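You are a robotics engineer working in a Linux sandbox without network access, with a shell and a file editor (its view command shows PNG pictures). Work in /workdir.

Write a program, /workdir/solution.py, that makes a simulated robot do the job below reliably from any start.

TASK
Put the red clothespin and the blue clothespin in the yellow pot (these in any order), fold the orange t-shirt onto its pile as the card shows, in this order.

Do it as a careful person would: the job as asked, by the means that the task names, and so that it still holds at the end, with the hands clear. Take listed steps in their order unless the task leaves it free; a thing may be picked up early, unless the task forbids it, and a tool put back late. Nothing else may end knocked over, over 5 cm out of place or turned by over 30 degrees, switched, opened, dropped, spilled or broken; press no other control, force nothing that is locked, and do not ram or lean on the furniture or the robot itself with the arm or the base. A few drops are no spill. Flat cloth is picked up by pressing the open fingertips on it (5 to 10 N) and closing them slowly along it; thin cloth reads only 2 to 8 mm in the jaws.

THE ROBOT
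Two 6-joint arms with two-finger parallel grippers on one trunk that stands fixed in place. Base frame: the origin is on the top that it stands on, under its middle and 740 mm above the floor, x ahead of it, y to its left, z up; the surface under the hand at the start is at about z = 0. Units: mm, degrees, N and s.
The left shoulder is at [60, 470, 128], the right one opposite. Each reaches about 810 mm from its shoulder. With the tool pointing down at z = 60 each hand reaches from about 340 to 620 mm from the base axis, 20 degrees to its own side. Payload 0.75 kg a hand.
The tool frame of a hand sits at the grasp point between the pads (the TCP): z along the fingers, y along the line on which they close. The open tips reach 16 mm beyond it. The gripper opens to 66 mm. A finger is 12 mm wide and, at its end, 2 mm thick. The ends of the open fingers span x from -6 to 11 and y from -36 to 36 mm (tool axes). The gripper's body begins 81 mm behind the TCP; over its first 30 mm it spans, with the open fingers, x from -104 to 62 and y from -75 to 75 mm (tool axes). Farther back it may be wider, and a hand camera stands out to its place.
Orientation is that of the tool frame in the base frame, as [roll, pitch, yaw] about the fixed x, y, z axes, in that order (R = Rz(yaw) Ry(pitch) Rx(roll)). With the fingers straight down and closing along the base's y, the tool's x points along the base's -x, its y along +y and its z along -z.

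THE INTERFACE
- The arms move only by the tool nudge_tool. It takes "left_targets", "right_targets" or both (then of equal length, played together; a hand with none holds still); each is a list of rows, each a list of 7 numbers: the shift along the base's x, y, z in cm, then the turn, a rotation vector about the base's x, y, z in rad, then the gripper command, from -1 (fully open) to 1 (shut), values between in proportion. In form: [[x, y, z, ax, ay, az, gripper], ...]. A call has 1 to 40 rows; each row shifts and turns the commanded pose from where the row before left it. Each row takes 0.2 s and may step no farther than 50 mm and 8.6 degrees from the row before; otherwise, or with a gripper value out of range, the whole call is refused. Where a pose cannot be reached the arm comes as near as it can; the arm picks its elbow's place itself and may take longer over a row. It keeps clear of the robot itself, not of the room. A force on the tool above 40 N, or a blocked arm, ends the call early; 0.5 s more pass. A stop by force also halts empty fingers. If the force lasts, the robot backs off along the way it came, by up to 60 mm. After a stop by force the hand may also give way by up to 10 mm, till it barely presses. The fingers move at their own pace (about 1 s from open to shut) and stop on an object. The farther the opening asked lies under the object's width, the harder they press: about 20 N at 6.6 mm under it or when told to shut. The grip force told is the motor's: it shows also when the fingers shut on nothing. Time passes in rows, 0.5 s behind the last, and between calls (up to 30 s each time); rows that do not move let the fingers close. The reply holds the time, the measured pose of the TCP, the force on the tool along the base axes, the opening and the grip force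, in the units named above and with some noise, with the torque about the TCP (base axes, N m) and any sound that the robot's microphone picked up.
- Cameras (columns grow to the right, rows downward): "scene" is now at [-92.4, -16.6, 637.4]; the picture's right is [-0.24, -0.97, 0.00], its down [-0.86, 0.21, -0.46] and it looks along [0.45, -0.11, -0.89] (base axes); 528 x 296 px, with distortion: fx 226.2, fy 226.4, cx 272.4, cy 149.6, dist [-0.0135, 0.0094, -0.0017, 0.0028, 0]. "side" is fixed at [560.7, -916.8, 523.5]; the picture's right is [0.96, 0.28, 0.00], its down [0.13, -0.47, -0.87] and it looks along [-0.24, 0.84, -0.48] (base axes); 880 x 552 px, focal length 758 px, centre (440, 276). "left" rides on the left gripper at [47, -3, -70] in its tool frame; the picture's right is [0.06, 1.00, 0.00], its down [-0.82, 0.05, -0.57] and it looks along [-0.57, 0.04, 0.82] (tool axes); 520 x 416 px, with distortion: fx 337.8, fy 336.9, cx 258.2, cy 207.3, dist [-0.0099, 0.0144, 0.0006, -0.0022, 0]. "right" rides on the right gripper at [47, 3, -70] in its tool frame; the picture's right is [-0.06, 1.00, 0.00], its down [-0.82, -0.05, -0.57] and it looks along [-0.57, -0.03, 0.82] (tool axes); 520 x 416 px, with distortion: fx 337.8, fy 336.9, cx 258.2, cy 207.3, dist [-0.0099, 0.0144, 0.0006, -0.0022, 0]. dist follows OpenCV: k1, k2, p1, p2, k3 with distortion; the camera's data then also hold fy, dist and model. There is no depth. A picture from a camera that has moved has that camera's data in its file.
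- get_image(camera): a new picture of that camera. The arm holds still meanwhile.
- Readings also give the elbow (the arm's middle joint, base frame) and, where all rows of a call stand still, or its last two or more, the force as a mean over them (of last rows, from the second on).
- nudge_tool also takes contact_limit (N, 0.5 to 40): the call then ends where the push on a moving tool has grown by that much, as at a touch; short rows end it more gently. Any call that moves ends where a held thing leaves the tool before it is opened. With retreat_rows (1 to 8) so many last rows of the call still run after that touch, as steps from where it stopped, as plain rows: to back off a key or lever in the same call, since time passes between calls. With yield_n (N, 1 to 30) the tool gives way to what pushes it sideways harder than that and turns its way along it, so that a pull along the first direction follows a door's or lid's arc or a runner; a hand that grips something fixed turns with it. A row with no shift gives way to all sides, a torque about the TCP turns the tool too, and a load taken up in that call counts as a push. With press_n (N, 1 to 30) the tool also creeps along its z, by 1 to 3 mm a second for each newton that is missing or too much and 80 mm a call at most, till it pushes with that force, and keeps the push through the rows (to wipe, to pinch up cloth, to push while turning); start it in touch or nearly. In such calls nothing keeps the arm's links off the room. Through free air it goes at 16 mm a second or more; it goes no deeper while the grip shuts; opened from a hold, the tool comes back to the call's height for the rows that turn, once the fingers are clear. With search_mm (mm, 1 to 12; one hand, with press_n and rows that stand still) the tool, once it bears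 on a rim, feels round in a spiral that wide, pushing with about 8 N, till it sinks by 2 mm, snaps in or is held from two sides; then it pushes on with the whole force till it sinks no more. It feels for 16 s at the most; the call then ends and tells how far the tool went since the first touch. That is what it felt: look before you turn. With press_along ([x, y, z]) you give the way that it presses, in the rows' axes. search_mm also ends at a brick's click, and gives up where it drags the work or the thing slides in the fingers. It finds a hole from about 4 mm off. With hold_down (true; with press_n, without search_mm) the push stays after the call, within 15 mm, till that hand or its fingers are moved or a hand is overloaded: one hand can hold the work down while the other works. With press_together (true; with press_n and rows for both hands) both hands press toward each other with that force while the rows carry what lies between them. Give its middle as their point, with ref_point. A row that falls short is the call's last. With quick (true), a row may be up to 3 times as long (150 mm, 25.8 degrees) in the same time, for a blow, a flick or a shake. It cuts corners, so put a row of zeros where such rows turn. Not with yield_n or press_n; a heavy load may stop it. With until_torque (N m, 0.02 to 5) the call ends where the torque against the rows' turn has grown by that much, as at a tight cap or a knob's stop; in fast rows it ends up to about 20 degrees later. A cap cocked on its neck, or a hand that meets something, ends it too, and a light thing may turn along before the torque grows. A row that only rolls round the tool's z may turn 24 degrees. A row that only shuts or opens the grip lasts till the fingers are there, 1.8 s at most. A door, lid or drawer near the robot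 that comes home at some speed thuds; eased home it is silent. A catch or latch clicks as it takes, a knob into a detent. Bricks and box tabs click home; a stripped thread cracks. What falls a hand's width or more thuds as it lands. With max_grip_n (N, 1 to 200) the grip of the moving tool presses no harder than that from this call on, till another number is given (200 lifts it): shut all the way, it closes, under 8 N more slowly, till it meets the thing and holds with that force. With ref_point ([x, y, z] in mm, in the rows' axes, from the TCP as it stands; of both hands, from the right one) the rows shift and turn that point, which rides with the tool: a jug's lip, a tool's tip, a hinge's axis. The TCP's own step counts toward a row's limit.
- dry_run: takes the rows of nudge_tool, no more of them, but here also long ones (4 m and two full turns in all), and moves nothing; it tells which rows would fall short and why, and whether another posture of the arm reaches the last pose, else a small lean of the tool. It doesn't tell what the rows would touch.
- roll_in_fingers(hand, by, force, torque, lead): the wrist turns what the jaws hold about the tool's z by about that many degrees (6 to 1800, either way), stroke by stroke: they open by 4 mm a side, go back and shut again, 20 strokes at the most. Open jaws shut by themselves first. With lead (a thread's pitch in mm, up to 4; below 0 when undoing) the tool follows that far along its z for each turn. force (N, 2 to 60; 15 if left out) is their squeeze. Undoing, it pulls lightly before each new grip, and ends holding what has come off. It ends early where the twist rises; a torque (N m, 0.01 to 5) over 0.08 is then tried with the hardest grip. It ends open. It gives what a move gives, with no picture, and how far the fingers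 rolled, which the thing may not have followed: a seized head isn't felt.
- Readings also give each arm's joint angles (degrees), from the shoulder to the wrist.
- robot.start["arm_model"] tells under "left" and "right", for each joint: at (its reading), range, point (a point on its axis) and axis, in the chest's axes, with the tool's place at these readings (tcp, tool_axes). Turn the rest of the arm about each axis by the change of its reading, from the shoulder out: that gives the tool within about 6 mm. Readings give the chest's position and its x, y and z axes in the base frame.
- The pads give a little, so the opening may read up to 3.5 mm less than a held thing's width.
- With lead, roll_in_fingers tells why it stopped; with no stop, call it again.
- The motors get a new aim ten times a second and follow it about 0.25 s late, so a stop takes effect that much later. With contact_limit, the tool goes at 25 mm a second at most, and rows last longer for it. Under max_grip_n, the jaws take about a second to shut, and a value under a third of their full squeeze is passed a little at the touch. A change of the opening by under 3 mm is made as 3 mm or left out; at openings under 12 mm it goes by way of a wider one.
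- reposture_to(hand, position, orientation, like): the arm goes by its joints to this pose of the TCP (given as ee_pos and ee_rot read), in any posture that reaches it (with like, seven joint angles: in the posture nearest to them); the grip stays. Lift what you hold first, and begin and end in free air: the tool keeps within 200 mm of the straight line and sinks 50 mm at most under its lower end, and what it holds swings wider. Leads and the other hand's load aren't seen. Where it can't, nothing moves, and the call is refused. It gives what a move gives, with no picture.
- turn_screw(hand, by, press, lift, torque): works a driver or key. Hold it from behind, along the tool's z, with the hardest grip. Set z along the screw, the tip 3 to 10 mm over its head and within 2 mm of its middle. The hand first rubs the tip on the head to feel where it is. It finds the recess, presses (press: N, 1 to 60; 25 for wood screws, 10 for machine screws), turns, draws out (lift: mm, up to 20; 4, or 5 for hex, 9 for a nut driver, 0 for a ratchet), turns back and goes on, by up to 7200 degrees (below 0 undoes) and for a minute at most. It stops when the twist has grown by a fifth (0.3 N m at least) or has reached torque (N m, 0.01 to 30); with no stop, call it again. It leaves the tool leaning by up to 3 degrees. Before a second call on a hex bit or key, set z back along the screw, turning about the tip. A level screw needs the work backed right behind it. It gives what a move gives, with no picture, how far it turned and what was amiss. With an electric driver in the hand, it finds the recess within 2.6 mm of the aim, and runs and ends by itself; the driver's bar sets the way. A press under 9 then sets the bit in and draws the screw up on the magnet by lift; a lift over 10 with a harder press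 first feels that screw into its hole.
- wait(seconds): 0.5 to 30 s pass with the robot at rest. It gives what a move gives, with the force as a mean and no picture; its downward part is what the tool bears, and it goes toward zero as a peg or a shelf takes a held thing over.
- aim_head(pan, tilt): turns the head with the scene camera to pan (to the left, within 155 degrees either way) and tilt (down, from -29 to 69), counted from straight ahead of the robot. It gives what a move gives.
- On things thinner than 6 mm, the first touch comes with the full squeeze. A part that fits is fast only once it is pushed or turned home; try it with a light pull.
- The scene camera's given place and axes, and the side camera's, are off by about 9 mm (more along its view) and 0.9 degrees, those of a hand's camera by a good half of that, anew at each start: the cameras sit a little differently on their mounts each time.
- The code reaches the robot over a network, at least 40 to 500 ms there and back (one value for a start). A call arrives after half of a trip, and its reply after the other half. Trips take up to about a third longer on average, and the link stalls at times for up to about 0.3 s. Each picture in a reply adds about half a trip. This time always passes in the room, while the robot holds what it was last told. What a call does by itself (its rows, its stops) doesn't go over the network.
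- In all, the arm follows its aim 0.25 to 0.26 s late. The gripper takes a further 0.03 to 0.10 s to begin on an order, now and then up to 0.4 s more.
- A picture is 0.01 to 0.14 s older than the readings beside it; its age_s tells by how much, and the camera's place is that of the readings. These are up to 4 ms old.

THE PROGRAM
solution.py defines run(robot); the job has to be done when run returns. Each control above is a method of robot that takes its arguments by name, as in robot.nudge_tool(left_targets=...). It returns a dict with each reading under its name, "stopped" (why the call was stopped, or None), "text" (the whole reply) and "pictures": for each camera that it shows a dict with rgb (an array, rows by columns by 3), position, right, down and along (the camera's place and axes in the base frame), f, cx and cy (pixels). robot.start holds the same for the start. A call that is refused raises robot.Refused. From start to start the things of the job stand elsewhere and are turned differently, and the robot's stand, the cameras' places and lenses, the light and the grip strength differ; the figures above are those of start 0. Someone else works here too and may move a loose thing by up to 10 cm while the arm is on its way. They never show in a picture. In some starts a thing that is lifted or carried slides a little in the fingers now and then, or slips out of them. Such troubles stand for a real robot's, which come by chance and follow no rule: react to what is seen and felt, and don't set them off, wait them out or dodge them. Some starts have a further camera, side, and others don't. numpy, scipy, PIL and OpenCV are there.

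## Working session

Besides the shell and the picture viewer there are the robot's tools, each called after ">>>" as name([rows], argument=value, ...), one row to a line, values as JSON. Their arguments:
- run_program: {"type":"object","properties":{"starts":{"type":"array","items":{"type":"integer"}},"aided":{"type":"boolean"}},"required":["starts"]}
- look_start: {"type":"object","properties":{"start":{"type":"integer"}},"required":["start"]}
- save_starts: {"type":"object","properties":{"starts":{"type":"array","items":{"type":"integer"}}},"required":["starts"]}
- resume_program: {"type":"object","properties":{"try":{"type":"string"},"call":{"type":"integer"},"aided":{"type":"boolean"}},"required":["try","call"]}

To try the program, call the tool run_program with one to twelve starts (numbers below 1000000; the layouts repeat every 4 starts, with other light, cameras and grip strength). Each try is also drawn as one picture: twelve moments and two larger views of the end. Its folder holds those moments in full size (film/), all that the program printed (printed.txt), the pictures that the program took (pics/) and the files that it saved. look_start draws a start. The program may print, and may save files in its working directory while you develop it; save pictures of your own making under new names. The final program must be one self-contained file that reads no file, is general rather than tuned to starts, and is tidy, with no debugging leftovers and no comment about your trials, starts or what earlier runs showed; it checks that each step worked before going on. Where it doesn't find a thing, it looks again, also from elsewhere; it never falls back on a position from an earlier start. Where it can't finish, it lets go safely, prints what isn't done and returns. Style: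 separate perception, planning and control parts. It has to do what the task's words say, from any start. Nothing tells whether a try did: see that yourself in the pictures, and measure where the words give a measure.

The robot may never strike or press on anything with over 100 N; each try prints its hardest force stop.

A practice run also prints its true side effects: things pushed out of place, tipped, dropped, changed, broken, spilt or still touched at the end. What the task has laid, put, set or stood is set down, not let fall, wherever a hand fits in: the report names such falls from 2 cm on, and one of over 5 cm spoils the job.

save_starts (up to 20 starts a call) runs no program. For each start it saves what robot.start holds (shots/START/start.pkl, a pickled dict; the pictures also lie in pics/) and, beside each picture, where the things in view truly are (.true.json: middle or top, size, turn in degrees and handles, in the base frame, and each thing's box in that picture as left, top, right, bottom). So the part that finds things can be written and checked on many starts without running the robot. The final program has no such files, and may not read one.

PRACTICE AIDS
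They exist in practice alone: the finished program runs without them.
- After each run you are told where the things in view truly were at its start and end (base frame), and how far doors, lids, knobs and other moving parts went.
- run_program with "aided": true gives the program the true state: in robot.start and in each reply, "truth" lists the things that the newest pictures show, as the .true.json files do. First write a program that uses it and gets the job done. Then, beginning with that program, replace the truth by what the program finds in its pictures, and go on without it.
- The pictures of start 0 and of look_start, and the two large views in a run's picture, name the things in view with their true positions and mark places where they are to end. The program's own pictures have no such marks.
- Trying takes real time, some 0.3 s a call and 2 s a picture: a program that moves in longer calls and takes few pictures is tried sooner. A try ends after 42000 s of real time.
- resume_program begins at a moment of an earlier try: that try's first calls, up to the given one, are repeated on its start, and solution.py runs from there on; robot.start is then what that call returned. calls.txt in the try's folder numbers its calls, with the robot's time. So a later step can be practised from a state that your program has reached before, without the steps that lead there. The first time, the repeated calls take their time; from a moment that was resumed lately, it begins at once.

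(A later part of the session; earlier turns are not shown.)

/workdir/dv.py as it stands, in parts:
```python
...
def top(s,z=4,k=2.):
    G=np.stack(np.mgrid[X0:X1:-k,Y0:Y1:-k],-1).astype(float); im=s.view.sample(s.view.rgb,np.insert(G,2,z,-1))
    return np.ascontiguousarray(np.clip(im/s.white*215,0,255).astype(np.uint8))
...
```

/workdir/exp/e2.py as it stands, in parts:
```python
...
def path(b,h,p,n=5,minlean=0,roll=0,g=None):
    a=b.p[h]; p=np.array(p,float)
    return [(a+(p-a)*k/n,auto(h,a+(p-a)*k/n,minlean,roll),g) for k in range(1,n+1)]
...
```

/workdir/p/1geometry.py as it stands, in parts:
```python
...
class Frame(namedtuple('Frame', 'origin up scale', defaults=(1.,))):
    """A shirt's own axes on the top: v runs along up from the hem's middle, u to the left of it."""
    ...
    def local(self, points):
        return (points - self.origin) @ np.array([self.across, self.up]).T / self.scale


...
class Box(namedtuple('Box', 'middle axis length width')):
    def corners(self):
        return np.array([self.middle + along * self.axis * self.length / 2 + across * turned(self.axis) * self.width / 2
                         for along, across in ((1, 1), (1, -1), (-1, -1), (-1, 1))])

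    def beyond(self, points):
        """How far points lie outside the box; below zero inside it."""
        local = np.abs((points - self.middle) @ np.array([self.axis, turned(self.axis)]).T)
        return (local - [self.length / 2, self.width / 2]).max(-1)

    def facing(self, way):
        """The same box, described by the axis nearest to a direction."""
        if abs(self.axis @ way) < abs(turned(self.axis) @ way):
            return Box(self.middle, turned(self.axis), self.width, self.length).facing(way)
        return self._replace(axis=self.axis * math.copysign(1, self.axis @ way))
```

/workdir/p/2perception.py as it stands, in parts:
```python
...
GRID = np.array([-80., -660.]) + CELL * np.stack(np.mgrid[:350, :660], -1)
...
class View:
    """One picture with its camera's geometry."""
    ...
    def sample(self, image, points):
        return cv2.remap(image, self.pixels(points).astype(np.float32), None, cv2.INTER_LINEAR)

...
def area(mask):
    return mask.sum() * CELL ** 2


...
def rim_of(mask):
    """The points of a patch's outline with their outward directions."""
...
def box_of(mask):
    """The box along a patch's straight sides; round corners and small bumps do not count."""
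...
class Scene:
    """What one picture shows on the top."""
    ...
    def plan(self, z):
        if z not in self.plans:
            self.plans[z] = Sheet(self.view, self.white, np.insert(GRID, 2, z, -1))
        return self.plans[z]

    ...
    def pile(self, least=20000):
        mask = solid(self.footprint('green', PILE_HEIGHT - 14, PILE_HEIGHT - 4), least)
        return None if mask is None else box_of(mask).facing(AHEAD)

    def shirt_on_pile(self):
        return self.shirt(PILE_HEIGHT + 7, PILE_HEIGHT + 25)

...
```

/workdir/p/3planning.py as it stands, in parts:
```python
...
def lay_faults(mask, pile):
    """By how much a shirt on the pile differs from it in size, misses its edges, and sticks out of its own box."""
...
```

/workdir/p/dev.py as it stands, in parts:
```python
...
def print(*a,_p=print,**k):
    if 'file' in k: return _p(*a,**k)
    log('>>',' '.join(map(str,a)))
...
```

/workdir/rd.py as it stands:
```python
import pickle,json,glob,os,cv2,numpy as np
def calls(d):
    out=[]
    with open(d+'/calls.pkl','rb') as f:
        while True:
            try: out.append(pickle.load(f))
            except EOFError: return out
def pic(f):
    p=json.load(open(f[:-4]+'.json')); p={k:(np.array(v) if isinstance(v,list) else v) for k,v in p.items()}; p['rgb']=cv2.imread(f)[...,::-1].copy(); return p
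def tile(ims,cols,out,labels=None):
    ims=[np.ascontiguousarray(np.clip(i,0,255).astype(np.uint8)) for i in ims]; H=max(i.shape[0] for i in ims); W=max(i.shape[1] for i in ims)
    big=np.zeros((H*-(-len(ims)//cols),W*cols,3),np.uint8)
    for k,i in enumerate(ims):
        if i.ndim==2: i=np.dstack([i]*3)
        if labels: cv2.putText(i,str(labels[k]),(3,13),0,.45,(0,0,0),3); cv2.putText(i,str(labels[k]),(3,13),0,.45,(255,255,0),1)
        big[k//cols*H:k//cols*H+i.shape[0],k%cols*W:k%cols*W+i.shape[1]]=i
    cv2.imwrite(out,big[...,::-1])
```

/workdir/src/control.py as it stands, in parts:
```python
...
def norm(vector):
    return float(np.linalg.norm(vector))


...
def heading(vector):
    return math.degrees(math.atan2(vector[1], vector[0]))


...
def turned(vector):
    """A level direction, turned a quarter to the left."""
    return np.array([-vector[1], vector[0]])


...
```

>>> run_program(starts=[96,97,98,99,100,101,102,103,104,105,106,107])

```text
start 96: the program ran to its end; ended at 367 s after 181 calls; force stops 0; side effects: none; picture: runs/035_start96/film.png
truly, at the start (base frame, mm): red clothespin middle [393.0, -392.0, 9.0], turned 75.0 degrees; yellow pot top [259.0, -334.0, 4.0], turned 101.0 degrees; blue clothespin middle [389.0, -339.0, 9.0], turned 91.0 degrees; orange t-shirt middle [283.0, -14.0, 33.0], its own corners (two of the hem, then the upper outer ends) [[362.0, -7.0, 1.0], [290.0, -19.0, 1.0], [232.0, 85.0, 1.0], [337.0, -90.0, 1.0]], the middle of its top edge [197.0, 9.0, 5.0], 20% lying open; pot middle [259.0, -334.0, 20.0], turned 101.0 degrees; folding card middle [-160.0, 5.0, 133.0], turned 91.0 degrees
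truly, at the end (base frame, mm): red clothespin middle [263.0, -353.0, 13.0], turned 100.0 degrees; yellow pot top [259.0, -334.0, 4.0], turned 101.0 degrees; blue clothespin middle [254.0, -319.0, 13.0], turned 99.0 degrees; orange t-shirt middle [302.0, 417.0, 55.0], its own corners (two of the hem, then the upper outer ends) [[196.0, 368.0, 43.0], [212.0, 466.0, 60.0], [250.0, 489.0, 57.0], [226.0, 403.0, 59.0]], the middle of its top edge [194.0, 437.0, 49.0], 27% lying open; folded green t-shirt middle [298.0, 415.0, 31.0], turned 87.0 degrees; pot middle [259.0, -334.0, 20.0], turned 101.0 degrees; folded blue t-shirt middle [286.0, 414.0, 10.0], turned 86.0 degrees
truly, parts that move: green mailer left inner wall turns from 90 (shut) to 0 (open) degrees: 0 at the start, 0 to 0 on the way, 0 at the end; green mailer left wall top turns from 90 (shut) to 0 (open) degrees: 0 at the start, 0 to 0 on the way, 0 at the end; green mailer left front ear turns from 90 (shut) to 0 (open) degrees: -0 at the start, -0 to -0 on the way, -0 at the end; green mailer left outer wall turns from 90 (shut) to 0 (open) degrees: -0 at the start, -0 to -0 on the way, -0 at the end; green mailer right outer wall turns from 90 (shut) to 0 (open) degrees: -0 at the start, -0 to -0 on the way, -0 at the end; green mailer right wall top turns from 90 (shut) to 0 (open) degrees: 0 at the start, 0 to 0 on the way, 0 at the end; green mailer front wall turns from 90 (shut) to 0 (open) degrees: 0 at the start, 0 to 0 on the way, 0 at the end; green mailer right inner wall turns from 90 (shut) to 0 (open) degrees: 0 at the start, 0 to 0 on the way, 0 at the end
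on the pile: size off by 5 mm, edges by 9 mm, sticking out by 10 mm
Done.

start 97: the program ran to its end; ended at 510 s after 254 calls; force stops 0; side effects: none; picture: runs/035_start97/film.png
truly, at the start (base frame, mm): red clothespin middle [408.0, -382.0, 9.0], turned 75.0 degrees; yellow pot top [251.0, -377.0, 4.0], turned 71.0 degrees; blue clothespin middle [385.0, -325.0, 9.0], turned 90.0 degrees; orange t-shirt middle [284.0, -12.0, 34.0], its own corners (two of the hem, then the upper outer ends) [[278.0, -53.0, 1.0], [258.0, -3.0, 2.0], [277.0, 103.0, 1.0], [343.0, -50.0, 1.0]], the middle of its top edge [276.0, 24.0, 44.0], 18% lying open; pot middle [251.0, -377.0, 20.0], turned 71.0 degrees; folding card middle [-159.0, -24.0, 133.0], turned 90.0 degrees
truly, at the end (base frame, mm): red clothespin middle [247.0, -396.0, 13.0], turned 68.0 degrees; yellow pot top [251.0, -377.0, 4.0], turned 71.0 degrees; blue clothespin middle [259.0, -367.0, 13.0], turned 67.0 degrees; orange t-shirt middle [338.0, 411.0, 57.0], its own corners (two of the hem, then the upper outer ends) [[206.0, 397.0, 51.0], [239.0, 465.0, 47.0], [315.0, 496.0, 56.0], [301.0, 399.0, 62.0]], the middle of its top edge [235.0, 446.0, 54.0], 24% lying open; pot middle [251.0, -377.0, 20.0], turned 71.0 degrees; folded green t-shirt middle [326.0, 417.0, 31.0], turned 68.0 degrees; folded blue t-shirt middle [316.0, 415.0, 10.0], turned 68.0 degrees
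truly, parts that move: green mailer left front ear turns from 90 (shut) to 0 (open) degrees: -0 at the start, -0 to -0 on the way, -0 at the end; green mailer front wall turns from 90 (shut) to 0 (open) degrees: 0 at the start, 0 to 0 on the way, 0 at the end; green mailer right front ear turns from 90 (shut) to 0 (open) degrees: -0 at the start, -0 to -0 on the way, -0 at the end
on the pile: size off by 13 mm, edges by 10 mm, sticking out by 9 mm
Done.

start 98: the program ran to its end; ended at 1057 s after 566 calls; force stops 0; side effects: none; picture: runs/035_start98/film.png
truly, at the start (base frame, mm): red clothespin middle [404.0, -373.0, 9.0], turned 99.0 degrees; yellow pot top [251.0, -357.0, 4.0], turned 81.0 degrees; blue clothespin middle [386.0, -312.0, 9.0], turned 82.0 degrees; orange t-shirt middle [287.0, 14.0, 33.0], its own corners (two of the hem, then the upper outer ends) [[208.0, 7.0, 1.0], [280.0, 19.0, 1.0], [338.0, -85.0, 1.0], [233.0, 90.0, 1.0]], the middle of its top edge [373.0, -9.0, 5.0], 20% lying open; folded green t-shirt middle [369.0, 414.0, 31.0], turned 82.0 degrees; folded blue t-shirt middle [359.0, 417.0, 10.0], turned 79.0 degrees; pot middle [251.0, -357.0, 20.0], turned 81.0 degrees
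truly, at the end (base frame, mm): red clothespin middle [249.0, -364.0, 13.0], turned 87.0 degrees; yellow pot top [252.0, -353.0, 4.0], turned 81.0 degrees; blue clothespin middle [249.0, -333.0, 13.0], turned 88.0 degrees; orange t-shirt middle [225.0, -11.0, 4.0], its own corners (two of the hem, then the upper outer ends) [[367.0, 216.0, 2.0], [68.0, 197.0, 7.0], [131.0, -140.0, 10.0], [467.0, -108.0, 1.0]], the middle of its top edge [222.0, -203.0, 2.0], 90% lying open; pot middle [252.0, -353.0, 20.0], turned 81.0 degrees; folded green t-shirt middle [383.0, 417.0, 31.0], turned 85.0 degrees; folded blue t-shirt middle [370.0, 416.0, 10.0], turned 84.0 degrees
on the pile: size off by 17 mm, edges by 9 mm, sticking out by 15 mm
trouble: the t-shirt does not lie neatly on the pile
on the pile: size off by 30 mm, edges by 16 mm, sticking out by 16 mm
trouble: the t-shirt does not lie neatly on the pile
on the pile: size off by 11 mm, edges by 10 mm, sticking out by 17 mm
trouble: the t-shirt does not lie neatly on the pile
trouble: the t-shirt does not come to lie flat
Not done: the t-shirt is not folded on its pile

start 99: the program ran to its end; ended at 374 s after 209 calls; force stops 0; side effects: none; picture: runs/035_start99/film.png
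truly, at the start (base frame, mm): red clothespin middle [345.0, -358.0, 9.0], turned 103.0 degrees; yellow pot top [180.0, -294.0, 4.0], turned 83.0 degrees; blue clothespin middle [332.0, -272.0, 9.0], turned 76.0 degrees; orange t-shirt middle [236.0, 61.0, 34.0], its own corners (two of the hem, then the upper outer ends) [[242.0, 103.0, 1.0], [262.0, 53.0, 2.0], [243.0, -53.0, 1.0], [177.0, 99.0, 1.0]], the middle of its top edge [244.0, 26.0, 44.0], 18% lying open; folded green t-shirt middle [334.0, 453.0, 31.0], turned 93.0 degrees; folded blue t-shirt middle [324.0, 448.0, 10.0], turned 90.0 degrees; pot middle [180.0, -294.0, 20.0], turned 83.0 degrees; filter tube middle [260.0, 578.0, -162.0], turned 90.0 degrees; inlet cap middle [250.0, -263.0, -175.0], turned 90.0 degrees; pink tank middle [200.0, 412.0, -156.0], turned 90.0 degrees; cartridge tray middle [165.0, -350.0, -183.0], turned 90.0 degrees; pink tank lid middle [207.0, 498.0, -174.0], turned 90.0 degrees
truly, at the end (base frame, mm): red clothespin middle [173.0, -315.0, 13.0], turned 84.0 degrees; yellow pot top [180.0, -294.0, 4.0], turned 83.0 degrees; blue clothespin middle [185.0, -283.0, 13.0], turned 84.0 degrees; orange t-shirt middle [330.0, 452.0, 58.0], its own corners (two of the hem, then the upper outer ends) [[225.0, 399.0, 46.0], [231.0, 468.0, 49.0], [272.0, 512.0, 65.0], [284.0, 445.0, 64.0]], the middle of its top edge [225.0, 442.0, 47.0], 24% lying open; folded green t-shirt middle [328.0, 454.0, 31.0], turned 93.0 degrees; pot middle [180.0, -294.0, 20.0], turned 83.0 degrees; folded blue t-shirt middle [314.0, 446.0, 10.0], turned 92.0 degrees
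on the pile: size off by 4 mm, edges by 12 mm, sticking out by 11 mm
Done.

start 100: the program ran to its end; ended at 327 s after 176 calls; force stops 0; side effects: none; picture: runs/035_start100/film.png
truly, at the start (base frame, mm): red clothespin middle [393.0, -392.0, 9.0], turned 75.0 degrees; yellow pot top [259.0, -334.0, 4.0], turned 101.0 degrees; blue clothespin middle [389.0, -338.0, 9.0], turned 91.0 degrees; orange t-shirt middle [283.0, -14.0, 33.0], its own corners (two of the hem, then the upper outer ends) [[362.0, -7.0, 1.0], [290.0, -19.0, 1.0], [232.0, 85.0, 1.0], [337.0, -90.0, 1.0]], the middle of its top edge [197.0, 9.0, 5.0], 20% lying open; folded green t-shirt middle [298.0, 400.0, 31.0], turned 88.0 degrees; pot middle [259.0, -334.0, 20.0], turned 101.0 degrees; folded blue t-shirt middle [288.0, 399.0, 10.0], turned 85.0 degrees
truly, at the end (base frame, mm): red clothespin middle [266.0, -349.0, 13.0], turned 100.0 degrees; yellow pot top [259.0, -334.0, 4.0], turned 101.0 degrees; blue clothespin middle [257.0, -317.0, 13.0], turned 99.0 degrees; orange t-shirt middle [308.0, 409.0, 56.0], its own corners (two of the hem, then the upper outer ends) [[194.0, 380.0, 43.0], [206.0, 452.0, 49.0], [263.0, 491.0, 60.0], [268.0, 413.0, 65.0]], the middle of its top edge [202.0, 412.0, 52.0], 25% lying open; folded green t-shirt middle [301.0, 406.0, 31.0], turned 87.0 degrees; pot middle [259.0, -334.0, 20.0], turned 101.0 degrees; folded blue t-shirt middle [290.0, 405.0, 10.0], turned 87.0 degrees
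truly, parts that move: green mailer left front ear turns from 90 (shut) to 0 (open) degrees: -0 at the start, -0 to -0 on the way, -0 at the end; green mailer front wall turns from 90 (shut) to 0 (open) degrees: 0 at the start, 0 to 0 on the way, 0 at the end; green mailer right front ear turns from 90 (shut) to 0 (open) degrees: -0 at the start, -0 to -0 on the way, -0 at the end
on the pile: size off by 8 mm, edges by 13 mm, sticking out by 9 mm
Done.

start 101: the program ran to its end; ended at 718 s after 350 calls; force stops 0; side effects: none; picture: runs/035_start101/film.png
truly, at the start (base frame, mm): red clothespin middle [408.0, -382.0, 9.0], turned 75.0 degrees; yellow pot top [251.0, -377.0, 4.0], turned 71.0 degrees; blue clothespin middle [385.0, -325.0, 9.0], turned 90.0 degrees; orange t-shirt middle [284.0, -12.0, 34.0], its own corners (two of the hem, then the upper outer ends) [[278.0, -53.0, 1.0], [258.0, -3.0, 2.0], [277.0, 103.0, 1.0], [343.0, -50.0, 1.0]], the middle of its top edge [276.0, 24.0, 44.0], 18% lying open; pot middle [251.0, -377.0, 20.0], turned 71.0 degrees; folding card middle [-159.0, -24.0, 133.0], turned 90.0 degrees
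truly, at the end (base frame, mm): red clothespin middle [246.0, -395.0, 13.0], turned 66.0 degrees; yellow pot top [251.0, -377.0, 4.0], turned 71.0 degrees; blue clothespin middle [258.0, -363.0, 13.0], turned 68.0 degrees; orange t-shirt middle [332.0, 412.0, 59.0], its own corners (two of the hem, then the upper outer ends) [[235.0, 387.0, 43.0], [281.0, 452.0, 53.0], [301.0, 502.0, 49.0], [260.0, 422.0, 65.0]], the middle of its top edge [219.0, 457.0, 45.0], 28% lying open; folded green t-shirt middle [319.0, 419.0, 31.0], turned 65.0 degrees; pot middle [251.0, -377.0, 20.0], turned 71.0 degrees; folded blue t-shirt middle [309.0, 417.0, 10.0], turned 66.0 degrees
on the pile: size off by 12 mm, edges by 16 mm, sticking out by 16 mm
trouble: the t-shirt does not lie neatly on the pile
on the pile: size off by 20 mm, edges by 15 mm, sticking out by 6 mm
Done.

start 102: the program ran to its end; ended at 767 s after 338 calls; force stops 0; side effects: none; picture: runs/035_start102/film.png
truly, at the start (base frame, mm): red clothespin middle [405.0, -373.0, 9.0], turned 99.0 degrees; yellow pot top [251.0, -357.0, 4.0], turned 81.0 degrees; blue clothespin middle [386.0, -312.0, 9.0], turned 82.0 degrees; orange t-shirt middle [287.0, 14.0, 33.0], its own corners (two of the hem, then the upper outer ends) [[208.0, 7.0, 1.0], [280.0, 19.0, 1.0], [338.0, -85.0, 1.0], [233.0, 90.0, 1.0]], the middle of its top edge [373.0, -9.0, 5.0], 20% lying open; folded green t-shirt middle [369.0, 414.0, 31.0], turned 82.0 degrees; folded blue t-shirt middle [359.0, 417.0, 10.0], turned 79.0 degrees; pot middle [251.0, -357.0, 20.0], turned 81.0 degrees
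truly, at the end (base frame, mm): red clothespin middle [254.0, -364.0, 13.0], turned 87.0 degrees; yellow pot top [252.0, -353.0, 4.0], turned 81.0 degrees; blue clothespin middle [253.0, -332.0, 13.0], turned 89.0 degrees; orange t-shirt middle [367.0, 439.0, 56.0], its own corners (two of the hem, then the upper outer ends) [[250.0, 400.0, 49.0], [291.0, 510.0, 51.0], [331.0, 507.0, 63.0], [288.0, 428.0, 61.0]], the middle of its top edge [265.0, 475.0, 45.0], 27% lying open; pot middle [252.0, -353.0, 20.0], turned 81.0 degrees; folded green t-shirt middle [352.0, 430.0, 31.0], turned 77.0 degrees; folded blue t-shirt middle [340.0, 434.0, 10.0], turned 77.0 degrees
on the pile: size off by 20 mm, edges by 12 mm, sticking out by 18 mm
trouble: the t-shirt does not lie neatly on the pile
on the pile: size off by 6 mm, edges by 7 mm, sticking out by 13 mm
Done.

start 103: the program ran to its end; ended at 460 s after 204 calls; force stops 0; side effects: none; picture: runs/035_start103/film.png
truly, at the start (base frame, mm): red clothespin middle [345.0, -358.0, 9.0], turned 103.0 degrees; yellow pot top [180.0, -294.0, 4.0], turned 83.0 degrees; blue clothespin middle [332.0, -272.0, 9.0], turned 76.0 degrees; orange t-shirt middle [236.0, 61.0, 34.0], its own corners (two of the hem, then the upper outer ends) [[242.0, 103.0, 1.0], [262.0, 53.0, 2.0], [243.0, -53.0, 1.0], [177.0, 99.0, 1.0]], the middle of its top edge [244.0, 26.0, 44.0], 18% lying open; folded green t-shirt middle [334.0, 453.0, 31.0], turned 93.0 degrees; folded blue t-shirt middle [324.0, 448.0, 10.0], turned 90.0 degrees; pot middle [180.0, -294.0, 20.0], turned 83.0 degrees
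truly, at the end (base frame, mm): red clothespin middle [181.0, -313.0, 13.0], turned 85.0 degrees; yellow pot top [180.0, -294.0, 4.0], turned 83.0 degrees; blue clothespin middle [187.0, -279.0, 13.0], turned 84.0 degrees; orange t-shirt middle [337.0, 466.0, 58.0], its own corners (two of the hem, then the upper outer ends) [[270.0, 406.0, 43.0], [252.0, 486.0, 48.0], [294.0, 525.0, 66.0], [265.0, 447.0, 72.0]], the middle of its top edge [221.0, 470.0, 43.0], 26% lying open; pot middle [180.0, -294.0, 20.0], turned 83.0 degrees; folded green t-shirt middle [327.0, 464.0, 31.0], turned 92.0 degrees; folded blue t-shirt middle [314.0, 459.0, 10.0], turned 91.0 degrees
truly, parts that move: green mailer left front ear turns from 90 (shut) to 0 (open) degrees: -0 at the start, -0 to -0 on the way, -0 at the end; green mailer left inner wall turns from 90 (shut) to 0 (open) degrees: 0 at the start, 0 to 0 on the way, 0 at the end; green mailer left wall top turns from 90 (shut) to 0 (open) degrees: 0 at the start, 0 to 0 on the way, 0 at the end; green mailer left outer wall turns from 90 (shut) to 0 (open) degrees: -0 at the start, -0 to -0 on the way, -0 at the end; green mailer right outer wall turns from 90 (shut) to 0 (open) degrees: -0 at the start, -0 to -0 on the way, -0 at the end; green mailer front wall turns from 90 (shut) to 0 (open) degrees: 0 at the start, 0 to 0 on the way, 0 at the end; green mailer right front ear turns from 90 (shut) to 0 (open) degrees: -0 at the start, -0 to -0 on the way, -0 at the end; green mailer right wall top turns from 90 (shut) to 0 (open) degrees: 0 at the start, 0 to 0 on the way, 0 at the end
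on the pile: size off by 11 mm, edges by 9 mm, sticking out by 12 mm
Done.

start 104: the program ran to its end; ended at 283 s after 177 calls; force stops 0; side effects: none; picture: runs/035_start104/film.png
truly, at the start (base frame, mm): red clothespin middle [393.0, -392.0, 9.0], turned 75.0 degrees; yellow pot top [259.0, -334.0, 4.0], turned 101.0 degrees; blue clothespin middle [389.0, -339.0, 9.0], turned 91.0 degrees; orange t-shirt middle [283.0, -14.0, 33.0], its own corners (two of the hem, then the upper outer ends) [[362.0, -7.0, 1.0], [290.0, -19.0, 1.0], [232.0, 85.0, 1.0], [337.0, -90.0, 1.0]], the middle of its top edge [197.0, 9.0, 5.0], 20% lying open; pot middle [259.0, -334.0, 20.0], turned 101.0 degrees; folded green t-shirt middle [298.0, 400.0, 31.0], turned 88.0 degrees; folded blue t-shirt middle [288.0, 399.0, 10.0], turned 85.0 degrees; folding card middle [-160.0, 5.0, 133.0], turned 91.0 degrees
truly, at the end (base frame, mm): red clothespin middle [263.0, -355.0, 13.0], turned 99.0 degrees; yellow pot top [259.0, -334.0, 4.0], turned 101.0 degrees; blue clothespin middle [254.0, -320.0, 13.0], turned 99.0 degrees; orange t-shirt middle [306.0, 413.0, 56.0], its own corners (two of the hem, then the upper outer ends) [[193.0, 364.0, 48.0], [212.0, 452.0, 55.0], [255.0, 488.0, 58.0], [253.0, 402.0, 67.0]], the middle of its top edge [198.0, 429.0, 50.0], 26% lying open; folded green t-shirt middle [300.0, 409.0, 31.0], turned 87.0 degrees; pot middle [259.0, -334.0, 20.0], turned 101.0 degrees; folded blue t-shirt middle [289.0, 408.0, 10.0], turned 86.0 degrees
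truly, parts that move: green mailer left inner wall turns from 90 (shut) to 0 (open) degrees: 0 at the start, 0 to 0 on the way, 0 at the end; green mailer left wall top turns from 90 (shut) to 0 (open) degrees: 0 at the start, 0 to 0 on the way, 0 at the end; green mailer left front ear turns from 90 (shut) to 0 (open) degrees: -0 at the start, -0 to -0 on the way, -0 at the end; green mailer left outer wall turns from 90 (shut) to 0 (open) degrees: -0 at the start, -0 to -0 on the way, -0 at the end; green mailer right outer wall turns from 90 (shut) to 0 (open) degrees: -0 at the start, -0 to -0 on the way, -0 at the end; green mailer right wall top turns from 90 (shut) to 0 (open) degrees: 0 at the start, 0 to 0 on the way, 0 at the end; green mailer front wall turns from 90 (shut) to 0 (open) degrees: 0 at the start, 0 to 0 on the way, 0 at the end; green mailer right inner wall turns from 90 (shut) to 0 (open) degrees: 0 at the start, 0 to 0 on the way, 0 at the end
on the pile: size off by 2 mm, edges by 7 mm, sticking out by 10 mm
Done.

start 105: the program ran to its end; ended at 292 s after 177 calls; force stops 0; side effects: none; picture: runs/035_start105/film.png
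truly, at the start (base frame, mm): red clothespin middle [408.0, -382.0, 9.0], turned 75.0 degrees; yellow pot top [251.0, -377.0, 4.0], turned 71.0 degrees; blue clothespin middle [385.0, -325.0, 9.0], turned 90.0 degrees; orange t-shirt middle [284.0, -12.0, 34.0], its own corners (two of the hem, then the upper outer ends) [[278.0, -53.0, 1.0], [258.0, -3.0, 2.0], [277.0, 103.0, 1.0], [343.0, -50.0, 1.0]], the middle of its top edge [276.0, 24.0, 44.0], 18% lying open; folded green t-shirt middle [318.0, 414.0, 31.0], turned 73.0 degrees; folded blue t-shirt middle [308.0, 412.0, 10.0], turned 70.0 degrees; pot middle [251.0, -377.0, 20.0], turned 71.0 degrees
truly, at the end (base frame, mm): red clothespin middle [243.0, -401.0, 13.0], turned 70.0 degrees; yellow pot top [250.0, -381.0, 4.0], turned 70.0 degrees; blue clothespin middle [256.0, -368.0, 13.0], turned 69.0 degrees; orange t-shirt middle [341.0, 411.0, 56.0], its own corners (two of the hem, then the upper outer ends) [[218.0, 392.0, 52.0], [253.0, 459.0, 57.0], [315.0, 499.0, 53.0], [300.0, 418.0, 70.0]], the middle of its top edge [240.0, 459.0, 51.0], 25% lying open; pot middle [250.0, -381.0, 20.0], turned 70.0 degrees; folded green t-shirt middle [330.0, 418.0, 31.0], turned 67.0 degrees; folded blue t-shirt middle [320.0, 416.0, 10.0], turned 67.0 degrees
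on the pile: size off by 0 mm, edges by 10 mm, sticking out by 8 mm
Done.

start 106: the program ran to its end; ended at 352 s after 193 calls; force stops 0; side effects: none; picture: runs/035_start106/film.png
truly, at the start (base frame, mm): red clothespin middle [404.0, -373.0, 9.0], turned 99.0 degrees; yellow pot top [251.0, -357.0, 4.0], turned 81.0 degrees; blue clothespin middle [386.0, -312.0, 9.0], turned 82.0 degrees; orange t-shirt middle [287.0, 14.0, 33.0], its own corners (two of the hem, then the upper outer ends) [[208.0, 7.0, 1.0], [280.0, 19.0, 1.0], [338.0, -85.0, 1.0], [233.0, 90.0, 1.0]], the middle of its top edge [373.0, -9.0, 5.0], 20% lying open; folded green t-shirt middle [369.0, 414.0, 31.0], turned 82.0 degrees; folded blue t-shirt middle [359.0, 417.0, 10.0], turned 79.0 degrees; pot middle [251.0, -357.0, 20.0], turned 81.0 degrees
truly, at the end (base frame, mm): red clothespin middle [249.0, -367.0, 13.0], turned 87.0 degrees; yellow pot top [251.0, -357.0, 4.0], turned 81.0 degrees; blue clothespin middle [253.0, -337.0, 13.0], turned 86.0 degrees; orange t-shirt middle [377.0, 434.0, 55.0], its own corners (two of the hem, then the upper outer ends) [[270.0, 396.0, 46.0], [310.0, 521.0, 48.0], [345.0, 508.0, 58.0], [308.0, 438.0, 57.0]], the middle of its top edge [266.0, 459.0, 43.0], 28% lying open; pot middle [251.0, -357.0, 20.0], turned 81.0 degrees; folded green t-shirt middle [359.0, 431.0, 31.0], turned 81.0 degrees; folded blue t-shirt middle [349.0, 435.0, 10.0], turned 79.0 degrees
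truly, parts that move: green mailer left front ear turns from 90 (shut) to 0 (open) degrees: -0 at the start, -0 to -0 on the way, -0 at the end; green mailer left inner wall turns from 90 (shut) to 0 (open) degrees: 0 at the start, 0 to 0 on the way, 0 at the end; green mailer left wall top turns from 90 (shut) to 0 (open) degrees: 0 at the start, 0 to 0 on the way, 0 at the end; green mailer left outer wall turns from 90 (shut) to 0 (open) degrees: -0 at the start, -0 to -0 on the way, -0 at the end; green mailer front wall turns from 90 (shut) to 0 (open) degrees: 0 at the start, 0 to 0 on the way, 0 at the end; green mailer right outer wall turns from 90 (shut) to 0 (open) degrees: -0 at the start, -0 to -0 on the way, -0 at the end; green mailer right wall top turns from 90 (shut) to 0 (open) degrees: 0 at the start, 0 to 0 on the way, 0 at the end; green mailer right inner wall turns from 90 (shut) to 0 (open) degrees: 0 at the start, 0 to 0 on the way, 0 at the end
on the pile: size off by 11 mm, edges by 10 mm, sticking out by 10 mm
Done.

start 107: the program ran to its end; ended at 387 s after 182 calls; force stops 0; side effects: none; picture: runs/035_start107/film.png
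truly, at the start (base frame, mm): red clothespin middle [345.0, -358.0, 9.0], turned 103.0 degrees; yellow pot top [180.0, -294.0, 4.0], turned 83.0 degrees; blue clothespin middle [332.0, -272.0, 9.0], turned 76.0 degrees; orange t-shirt middle [236.0, 62.0, 34.0], its own corners (two of the hem, then the upper outer ends) [[242.0, 103.0, 1.0], [262.0, 53.0, 2.0], [243.0, -53.0, 1.0], [177.0, 99.0, 1.0]], the middle of its top edge [244.0, 26.0, 44.0], 18% lying open; pot middle [180.0, -294.0, 20.0], turned 83.0 degrees
truly, at the end (base frame, mm): red clothespin middle [181.0, -313.0, 13.0], turned 85.0 degrees; yellow pot top [180.0, -294.0, 4.0], turned 83.0 degrees; blue clothespin middle [183.0, -281.0, 13.0], turned 86.0 degrees; orange t-shirt middle [329.0, 465.0, 56.0], its own corners (two of the hem, then the upper outer ends) [[231.0, 402.0, 48.0], [232.0, 489.0, 50.0], [269.0, 516.0, 61.0], [277.0, 464.0, 75.0]], the middle of its top edge [217.0, 462.0, 50.0], 26% lying open; folded green t-shirt middle [325.0, 462.0, 31.0], turned 92.0 degrees; pot middle [180.0, -294.0, 20.0], turned 83.0 degrees; folded blue t-shirt middle [312.0, 455.0, 10.0], turned 92.0 degrees
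truly, parts that move: green mailer left front ear turns from 90 (shut) to 0 (open) degrees: -0 at the start, -0 to -0 on the way, -0 at the end; green mailer left inner wall turns from 90 (shut) to 0 (open) degrees: 0 at the start, 0 to 0 on the way, 0 at the end; green mailer left wall top turns from 90 (shut) to 0 (open) degrees: 0 at the start, 0 to 0 on the way, 0 at the end; green mailer left outer wall turns from 90 (shut) to 0 (open) degrees: -0 at the start, -0 to -0 on the way, -0 at the end; green mailer front wall turns from 90 (shut) to 0 (open) degrees: 0 at the start, 0 to 0 on the way, 0 at the end; green mailer right outer wall turns from 90 (shut) to 0 (open) degrees: -0 at the start, -0 to -0 on the way, -0 at the end; green mailer right wall top turns from 90 (shut) to 0 (open) degrees: 0 at the start, 0 to 0 on the way, 0 at the end; green mailer right front ear turns from 90 (shut) to 0 (open) degrees: -0 at the start, -0 to -0 on the way, -0 at the end
on the pile: size off by 11 mm, edges by 12 mm, sticking out by 11 mm
Done.
```

```bash
cd /workdir; ls runs/035_start96 runs/035_start96/film; ls runs/035_start96/pics | tail -12; head -30 runs/035_start96/calls.txt; cmp solution.py old/solution035.py && echo same
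```

```text
runs/035_start96:
calls.txt
film
film.png
pics
printed.txt
solution.py

runs/035_start96/film:
00_0s.png
01_26s.png
02_53s.png
03_90s.png
04_130s.png
05_191s.png
06_247s.png
07_281s.png
08_301s.png
09_323s.png
10_334s.png
11_367s.png
184_scene.json
184_scene.png
186_scene.json
186_scene.png
189_scene.json
189_scene.png
190_scene.json
190_scene.png
197_scene.json
197_scene.png
204_scene.json
204_scene.png
1 1.5 s aim_head
2 4.5 s nudge_tool
3 4.9 s get_image
4 5.8 s get_image
5 8.6 s nudge_tool
6 9.0 s get_image
7 10.6 s nudge_tool
8 12.3 s nudge_tool
9 12.7 s get_image
10 14.2 s nudge_tool
11 16.2 s nudge_tool
12 16.6 s get_image
13 18.1 s nudge_tool
14 20.0 s nudge_tool
15 20.4 s get_image
16 22.0 s nudge_tool
17 24.6 s nudge_tool
18 25.0 s get_image
19 25.7 s get_image
20 28.6 s nudge_tool
21 29.0 s get_image
22 30.4 s nudge_tool
23 31.5 s nudge_tool
24 32.8 s nudge_tool
25 33.9 s nudge_tool
26 36.7 s nudge_tool
27 37.9 s nudge_tool
28 39.9 s nudge_tool
29 40.3 s get_image
30 41.7 s nudge_tool
same
```

View /workdir/runs/035_start96/film.png

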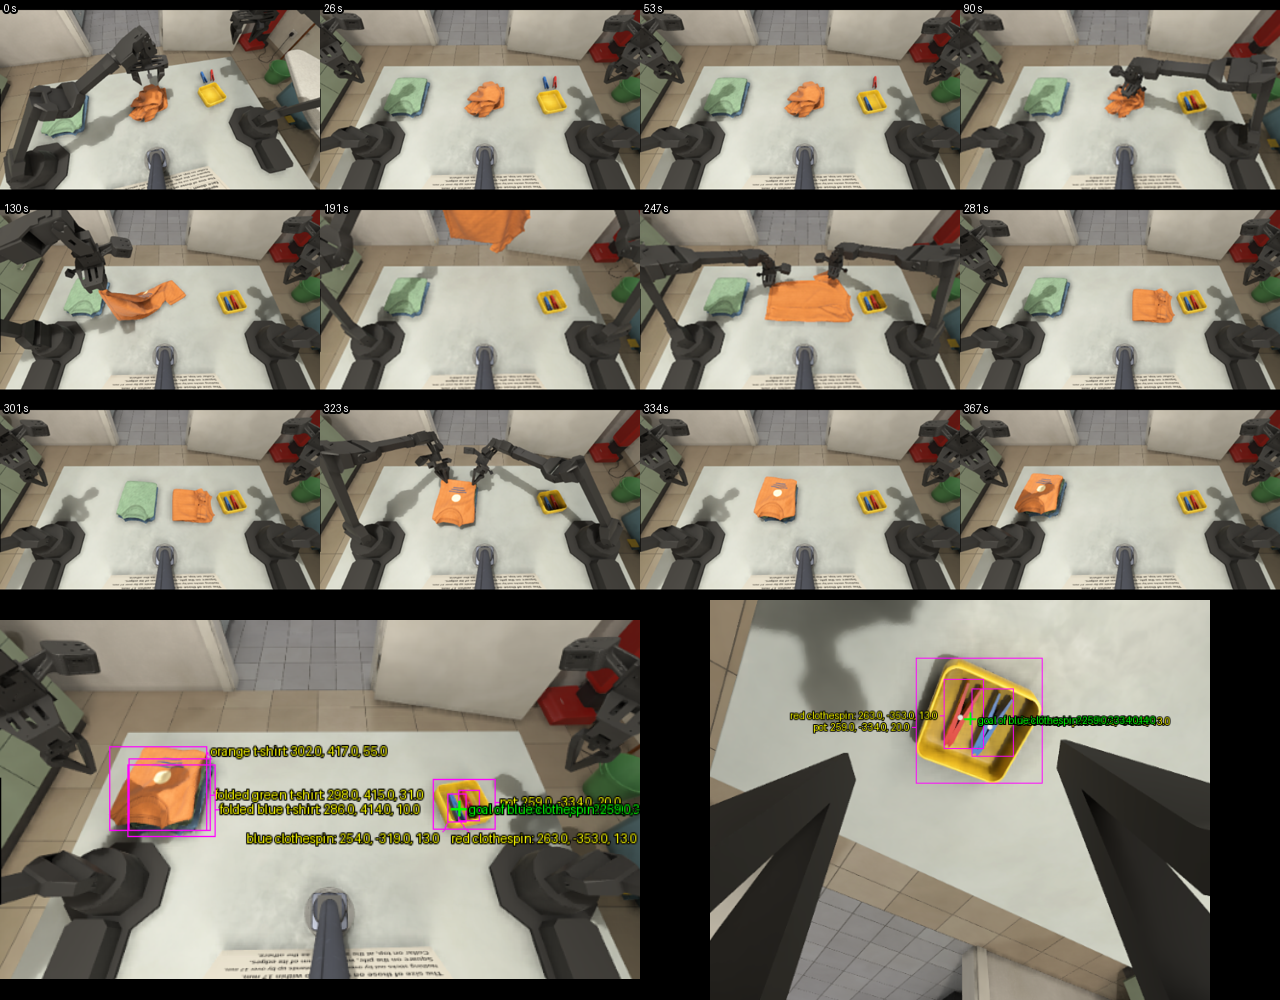

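```bash
cd /workdir; cat > tmp/f1.py <<'E'
# final-build runs: pictures of the lays at the dock (nominal camera), found by looking for orange at pile height near the dock
from dv import *
run=sys.argv[1]; ims=[];lab=[];k=.9
for d in sorted(glob.glob(f'runs/{run}_start*'),key=lambda s:int(s.split('start')[1])):
    st=d.split('start')[1]
    if sys.argv[2:] and st not in sys.argv[2:]: continue
    F=[f for f in sorted(glob.glob(d+'/pics/*_scene.png'),key=lambda s:int(os.path.basename(s).split('_')[0]))][5:]
    prev=None; pile=None
    for f in F:
        s=Scene(View(pic(f)),480.); m=s.shirt_on_pile(); p=s.pile()
        if p is not None and p.middle[1]<260 and abs(p.length-210)<15: pile=p; prev=None
        if m is None or pile is None or p is not None: continue
        b=box_of(m).facing(pile.axis); 
        dark=s.plan(60).value<.35
        if area(m)>30000 and norm(b.middle-pile.middle)<40 and area(dark&(b.beyond(GRID)<60))<1500 and prev is None:
            prev=f; rim=rim_of(m)[0]; loc=Frame(b.middle,b.axis).local(rim); P=Frame(pile.middle,pile.axis).local(rim)
            print(st,os.path.basename(f),'faults',np.round(lay_faults(m,pile)),'out L/R/end/collar',np.round([loc[:,0].max()-b.width/2,-loc[:,0].min()-b.width/2,loc[:,1].max()-b.length/2,-loc[:,1].min()-b.length/2]),'box %.0fx%.0f'%(b.length,b.width),'ext',np.ptp(loc,axis=0).round(),'pile frame',P.max(0).round(),P.min(0).round(),'turn %.1f'%(heading(b.axis)-heading(pile.axis)))
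            a,c=np.mgrid[150:-150:-k,130:-130:-k]; Q=pile.middle+a[...,None]*pile.axis+c[...,None]*turned(pile.axis)
            im=np.ascontiguousarray(np.clip(s.view.sample(s.view.rgb,np.insert(Q,2,58,-1))/s.white*215,0,255).astype(np.uint8))
            q=lambda p:np.round((np.array([130,150])-Frame(pile.middle,pile.axis).local(p))/k).astype('i4')
            cv2.polylines(im,[q(rim)],True,(0,0,255),1); cv2.polylines(im,[q(b.corners())],True,(0,0,0),1); ims.append(im); lab.append(st+' '+os.path.basename(f)[:3])
tile(ims,6,'tmp/a.png',lab)
E
./py tmp/f1.py 035
```

```text
96 189_scene.png faults [ 3.  7. 10.] out L/R/end/collar [ 3. 10.  2.  9.] box 218x181 ext [193. 229.] pile frame [ 92. 110.] [-100. -122.] turn -1.7
97 261_scene.png faults [17. 11.  9.] out L/R/end/collar [2. 2. 9. 5.] box 206x165 ext [169. 221.] pile frame [ 82. 115.] [ -88. -110.] turn 2.1
98 198_scene.png faults [13.  7. 16.] out L/R/end/collar [ 2. 16.  2.  9.] box 213x187 ext [206. 224.] pile frame [101. 117.] [-101. -114.] turn -3.8
98 362_scene.png faults [23. 13. 16.] out L/R/end/collar [ 1. 16.  4.  6.] box 217x199 ext [217. 227.] pile frame [105. 119.] [-108. -120.] turn -6.2
99 217_scene.png faults [ 9. 13. 11.] out L/R/end/collar [ 5.  9.  4. 11.] box 211x163 ext [177. 226.] pile frame [ 80. 107.] [ -97. -121.] turn 0.7
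100 183_scene.png faults [10. 10.  9.] out L/R/end/collar [6. 4. 4. 9.] box 202x163 ext [174. 215.] pile frame [ 86. 101.] [ -89. -114.] turn 1.1
101 193_scene.png faults [ 6. 13. 15.] out L/R/end/collar [ 3. 15.  3. 10.] box 213x175 ext [193. 226.] pile frame [ 88. 111.] [-107. -113.] turn 1.4
101 358_scene.png faults [20. 12.  6.] out L/R/end/collar [3. 3. 5. 6.] box 233x169 ext [175. 244.] pile frame [ 84. 122.] [ -93. -127.] turn 2.3
102 201_scene.png faults [18.  9. 20.] out L/R/end/collar [ 2. 20.  4.  6.] box 227x191 ext [214. 237.] pile frame [105. 119.] [-105. -124.] turn -5.1
102 350_scene.png faults [ 4.  8. 13.] out L/R/end/collar [ 3. 13.  5.  7.] box 218x183 ext [199. 230.] pile frame [102. 123.] [ -94. -111.] turn -2.7
103 213_scene.png faults [12. 10. 11.] out L/R/end/collar [ 2. 11.  3.  5.] box 228x169 ext [183. 236.] pile frame [ 84. 118.] [-101. -120.] turn 1.7
104 182_scene.png faults [ 4.  5. 10.] out L/R/end/collar [ 3. 10.  2.  6.] box 216x175 ext [188. 224.] pile frame [ 91. 109.] [ -96. -116.] turn -1.9
105 183_scene.png faults [ 4. 12.  8.] out L/R/end/collar [1. 3. 2. 8.] box 202x172 ext [176. 212.] pile frame [ 82. 109.] [-102. -113.] turn 5.1
106 203_scene.png faults [12. 10.  9.] out L/R/end/collar [5. 9. 7. 4.] box 227x180 ext [194. 239.] pile frame [103. 124.] [ -90. -116.] turn -1.9
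107 189_scene.png faults [ 9. 10. 10.] out L/R/end/collar [ 3. 10.  4.  9.] box 222x168 ext [182. 235.] pile frame [ 86. 112.] [ -96. -122.] turn 1.0
```

View /workdir/tmp/a.png

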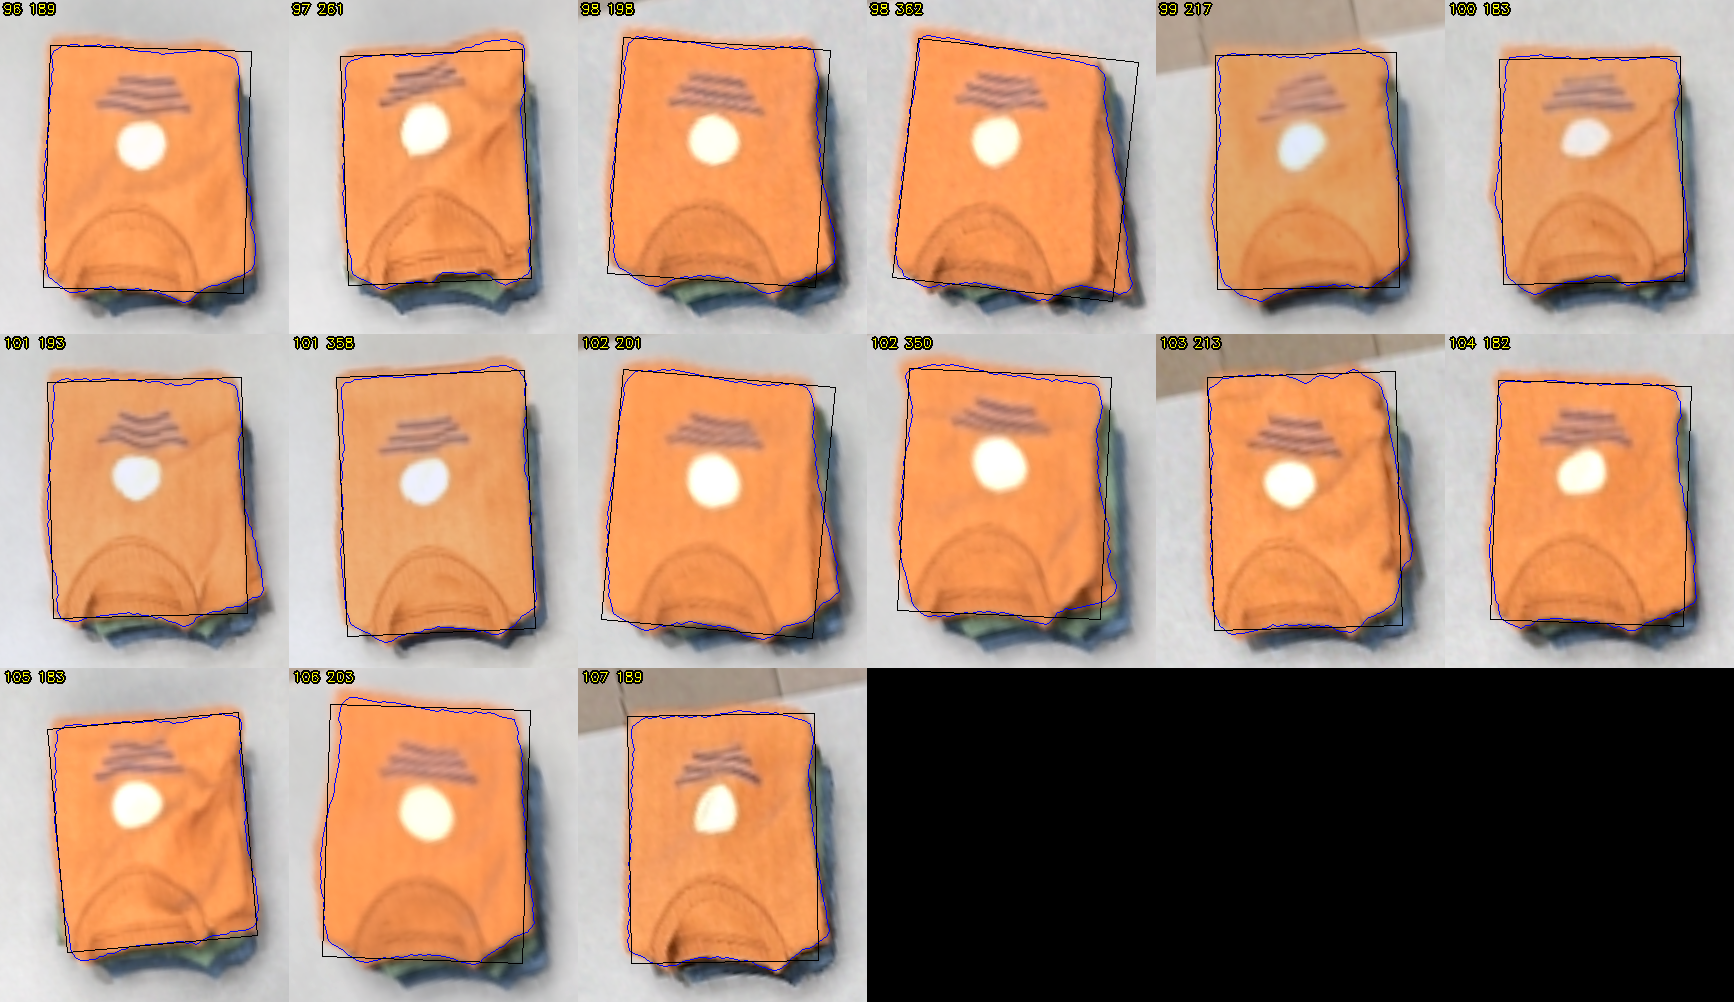

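```bash
cd /workdir; cat > tmp/f2.py <<'E'
# the scene pictures before a lay, from above
from dv import *
import dv
run=sys.argv[1]; ims=[];lab=[];k=1.9
for a in sys.argv[2:]:
    st,n=a.split(':'); d=f'runs/{run}_start{st}'
    F=[f for f in sorted(glob.glob(d+'/pics/*_scene.png'),key=lambda s:int(os.path.basename(s).split('_')[0])) if int(os.path.basename(f).split('_')[0])<=int(n)]
    print(a,[os.path.basename(f)[:3] for f in F[-17:]])
    S=[Scene(View(pic(f)),480.) for f in F[-17:]]
    for f,s in zip(F[-17:],S): ims.append(top(s,8,2.6)); lab.append(st+' '+os.path.basename(f)[:3])
tile(ims,9,'tmp/a.png',lab)
E
./py tmp/f2.py 035 98:362 102:201
```

```text
98:362 ['298', '305', '310', '315', '320', '329', '330', '331', '332', '333', '340', '341', '353', '355', '357', '359', '362']
102:201 ['134', '142', '147', '152', '156', '166', '167', '168', '169', '170', '178', '179', '192', '194', '196', '198', '201']
```

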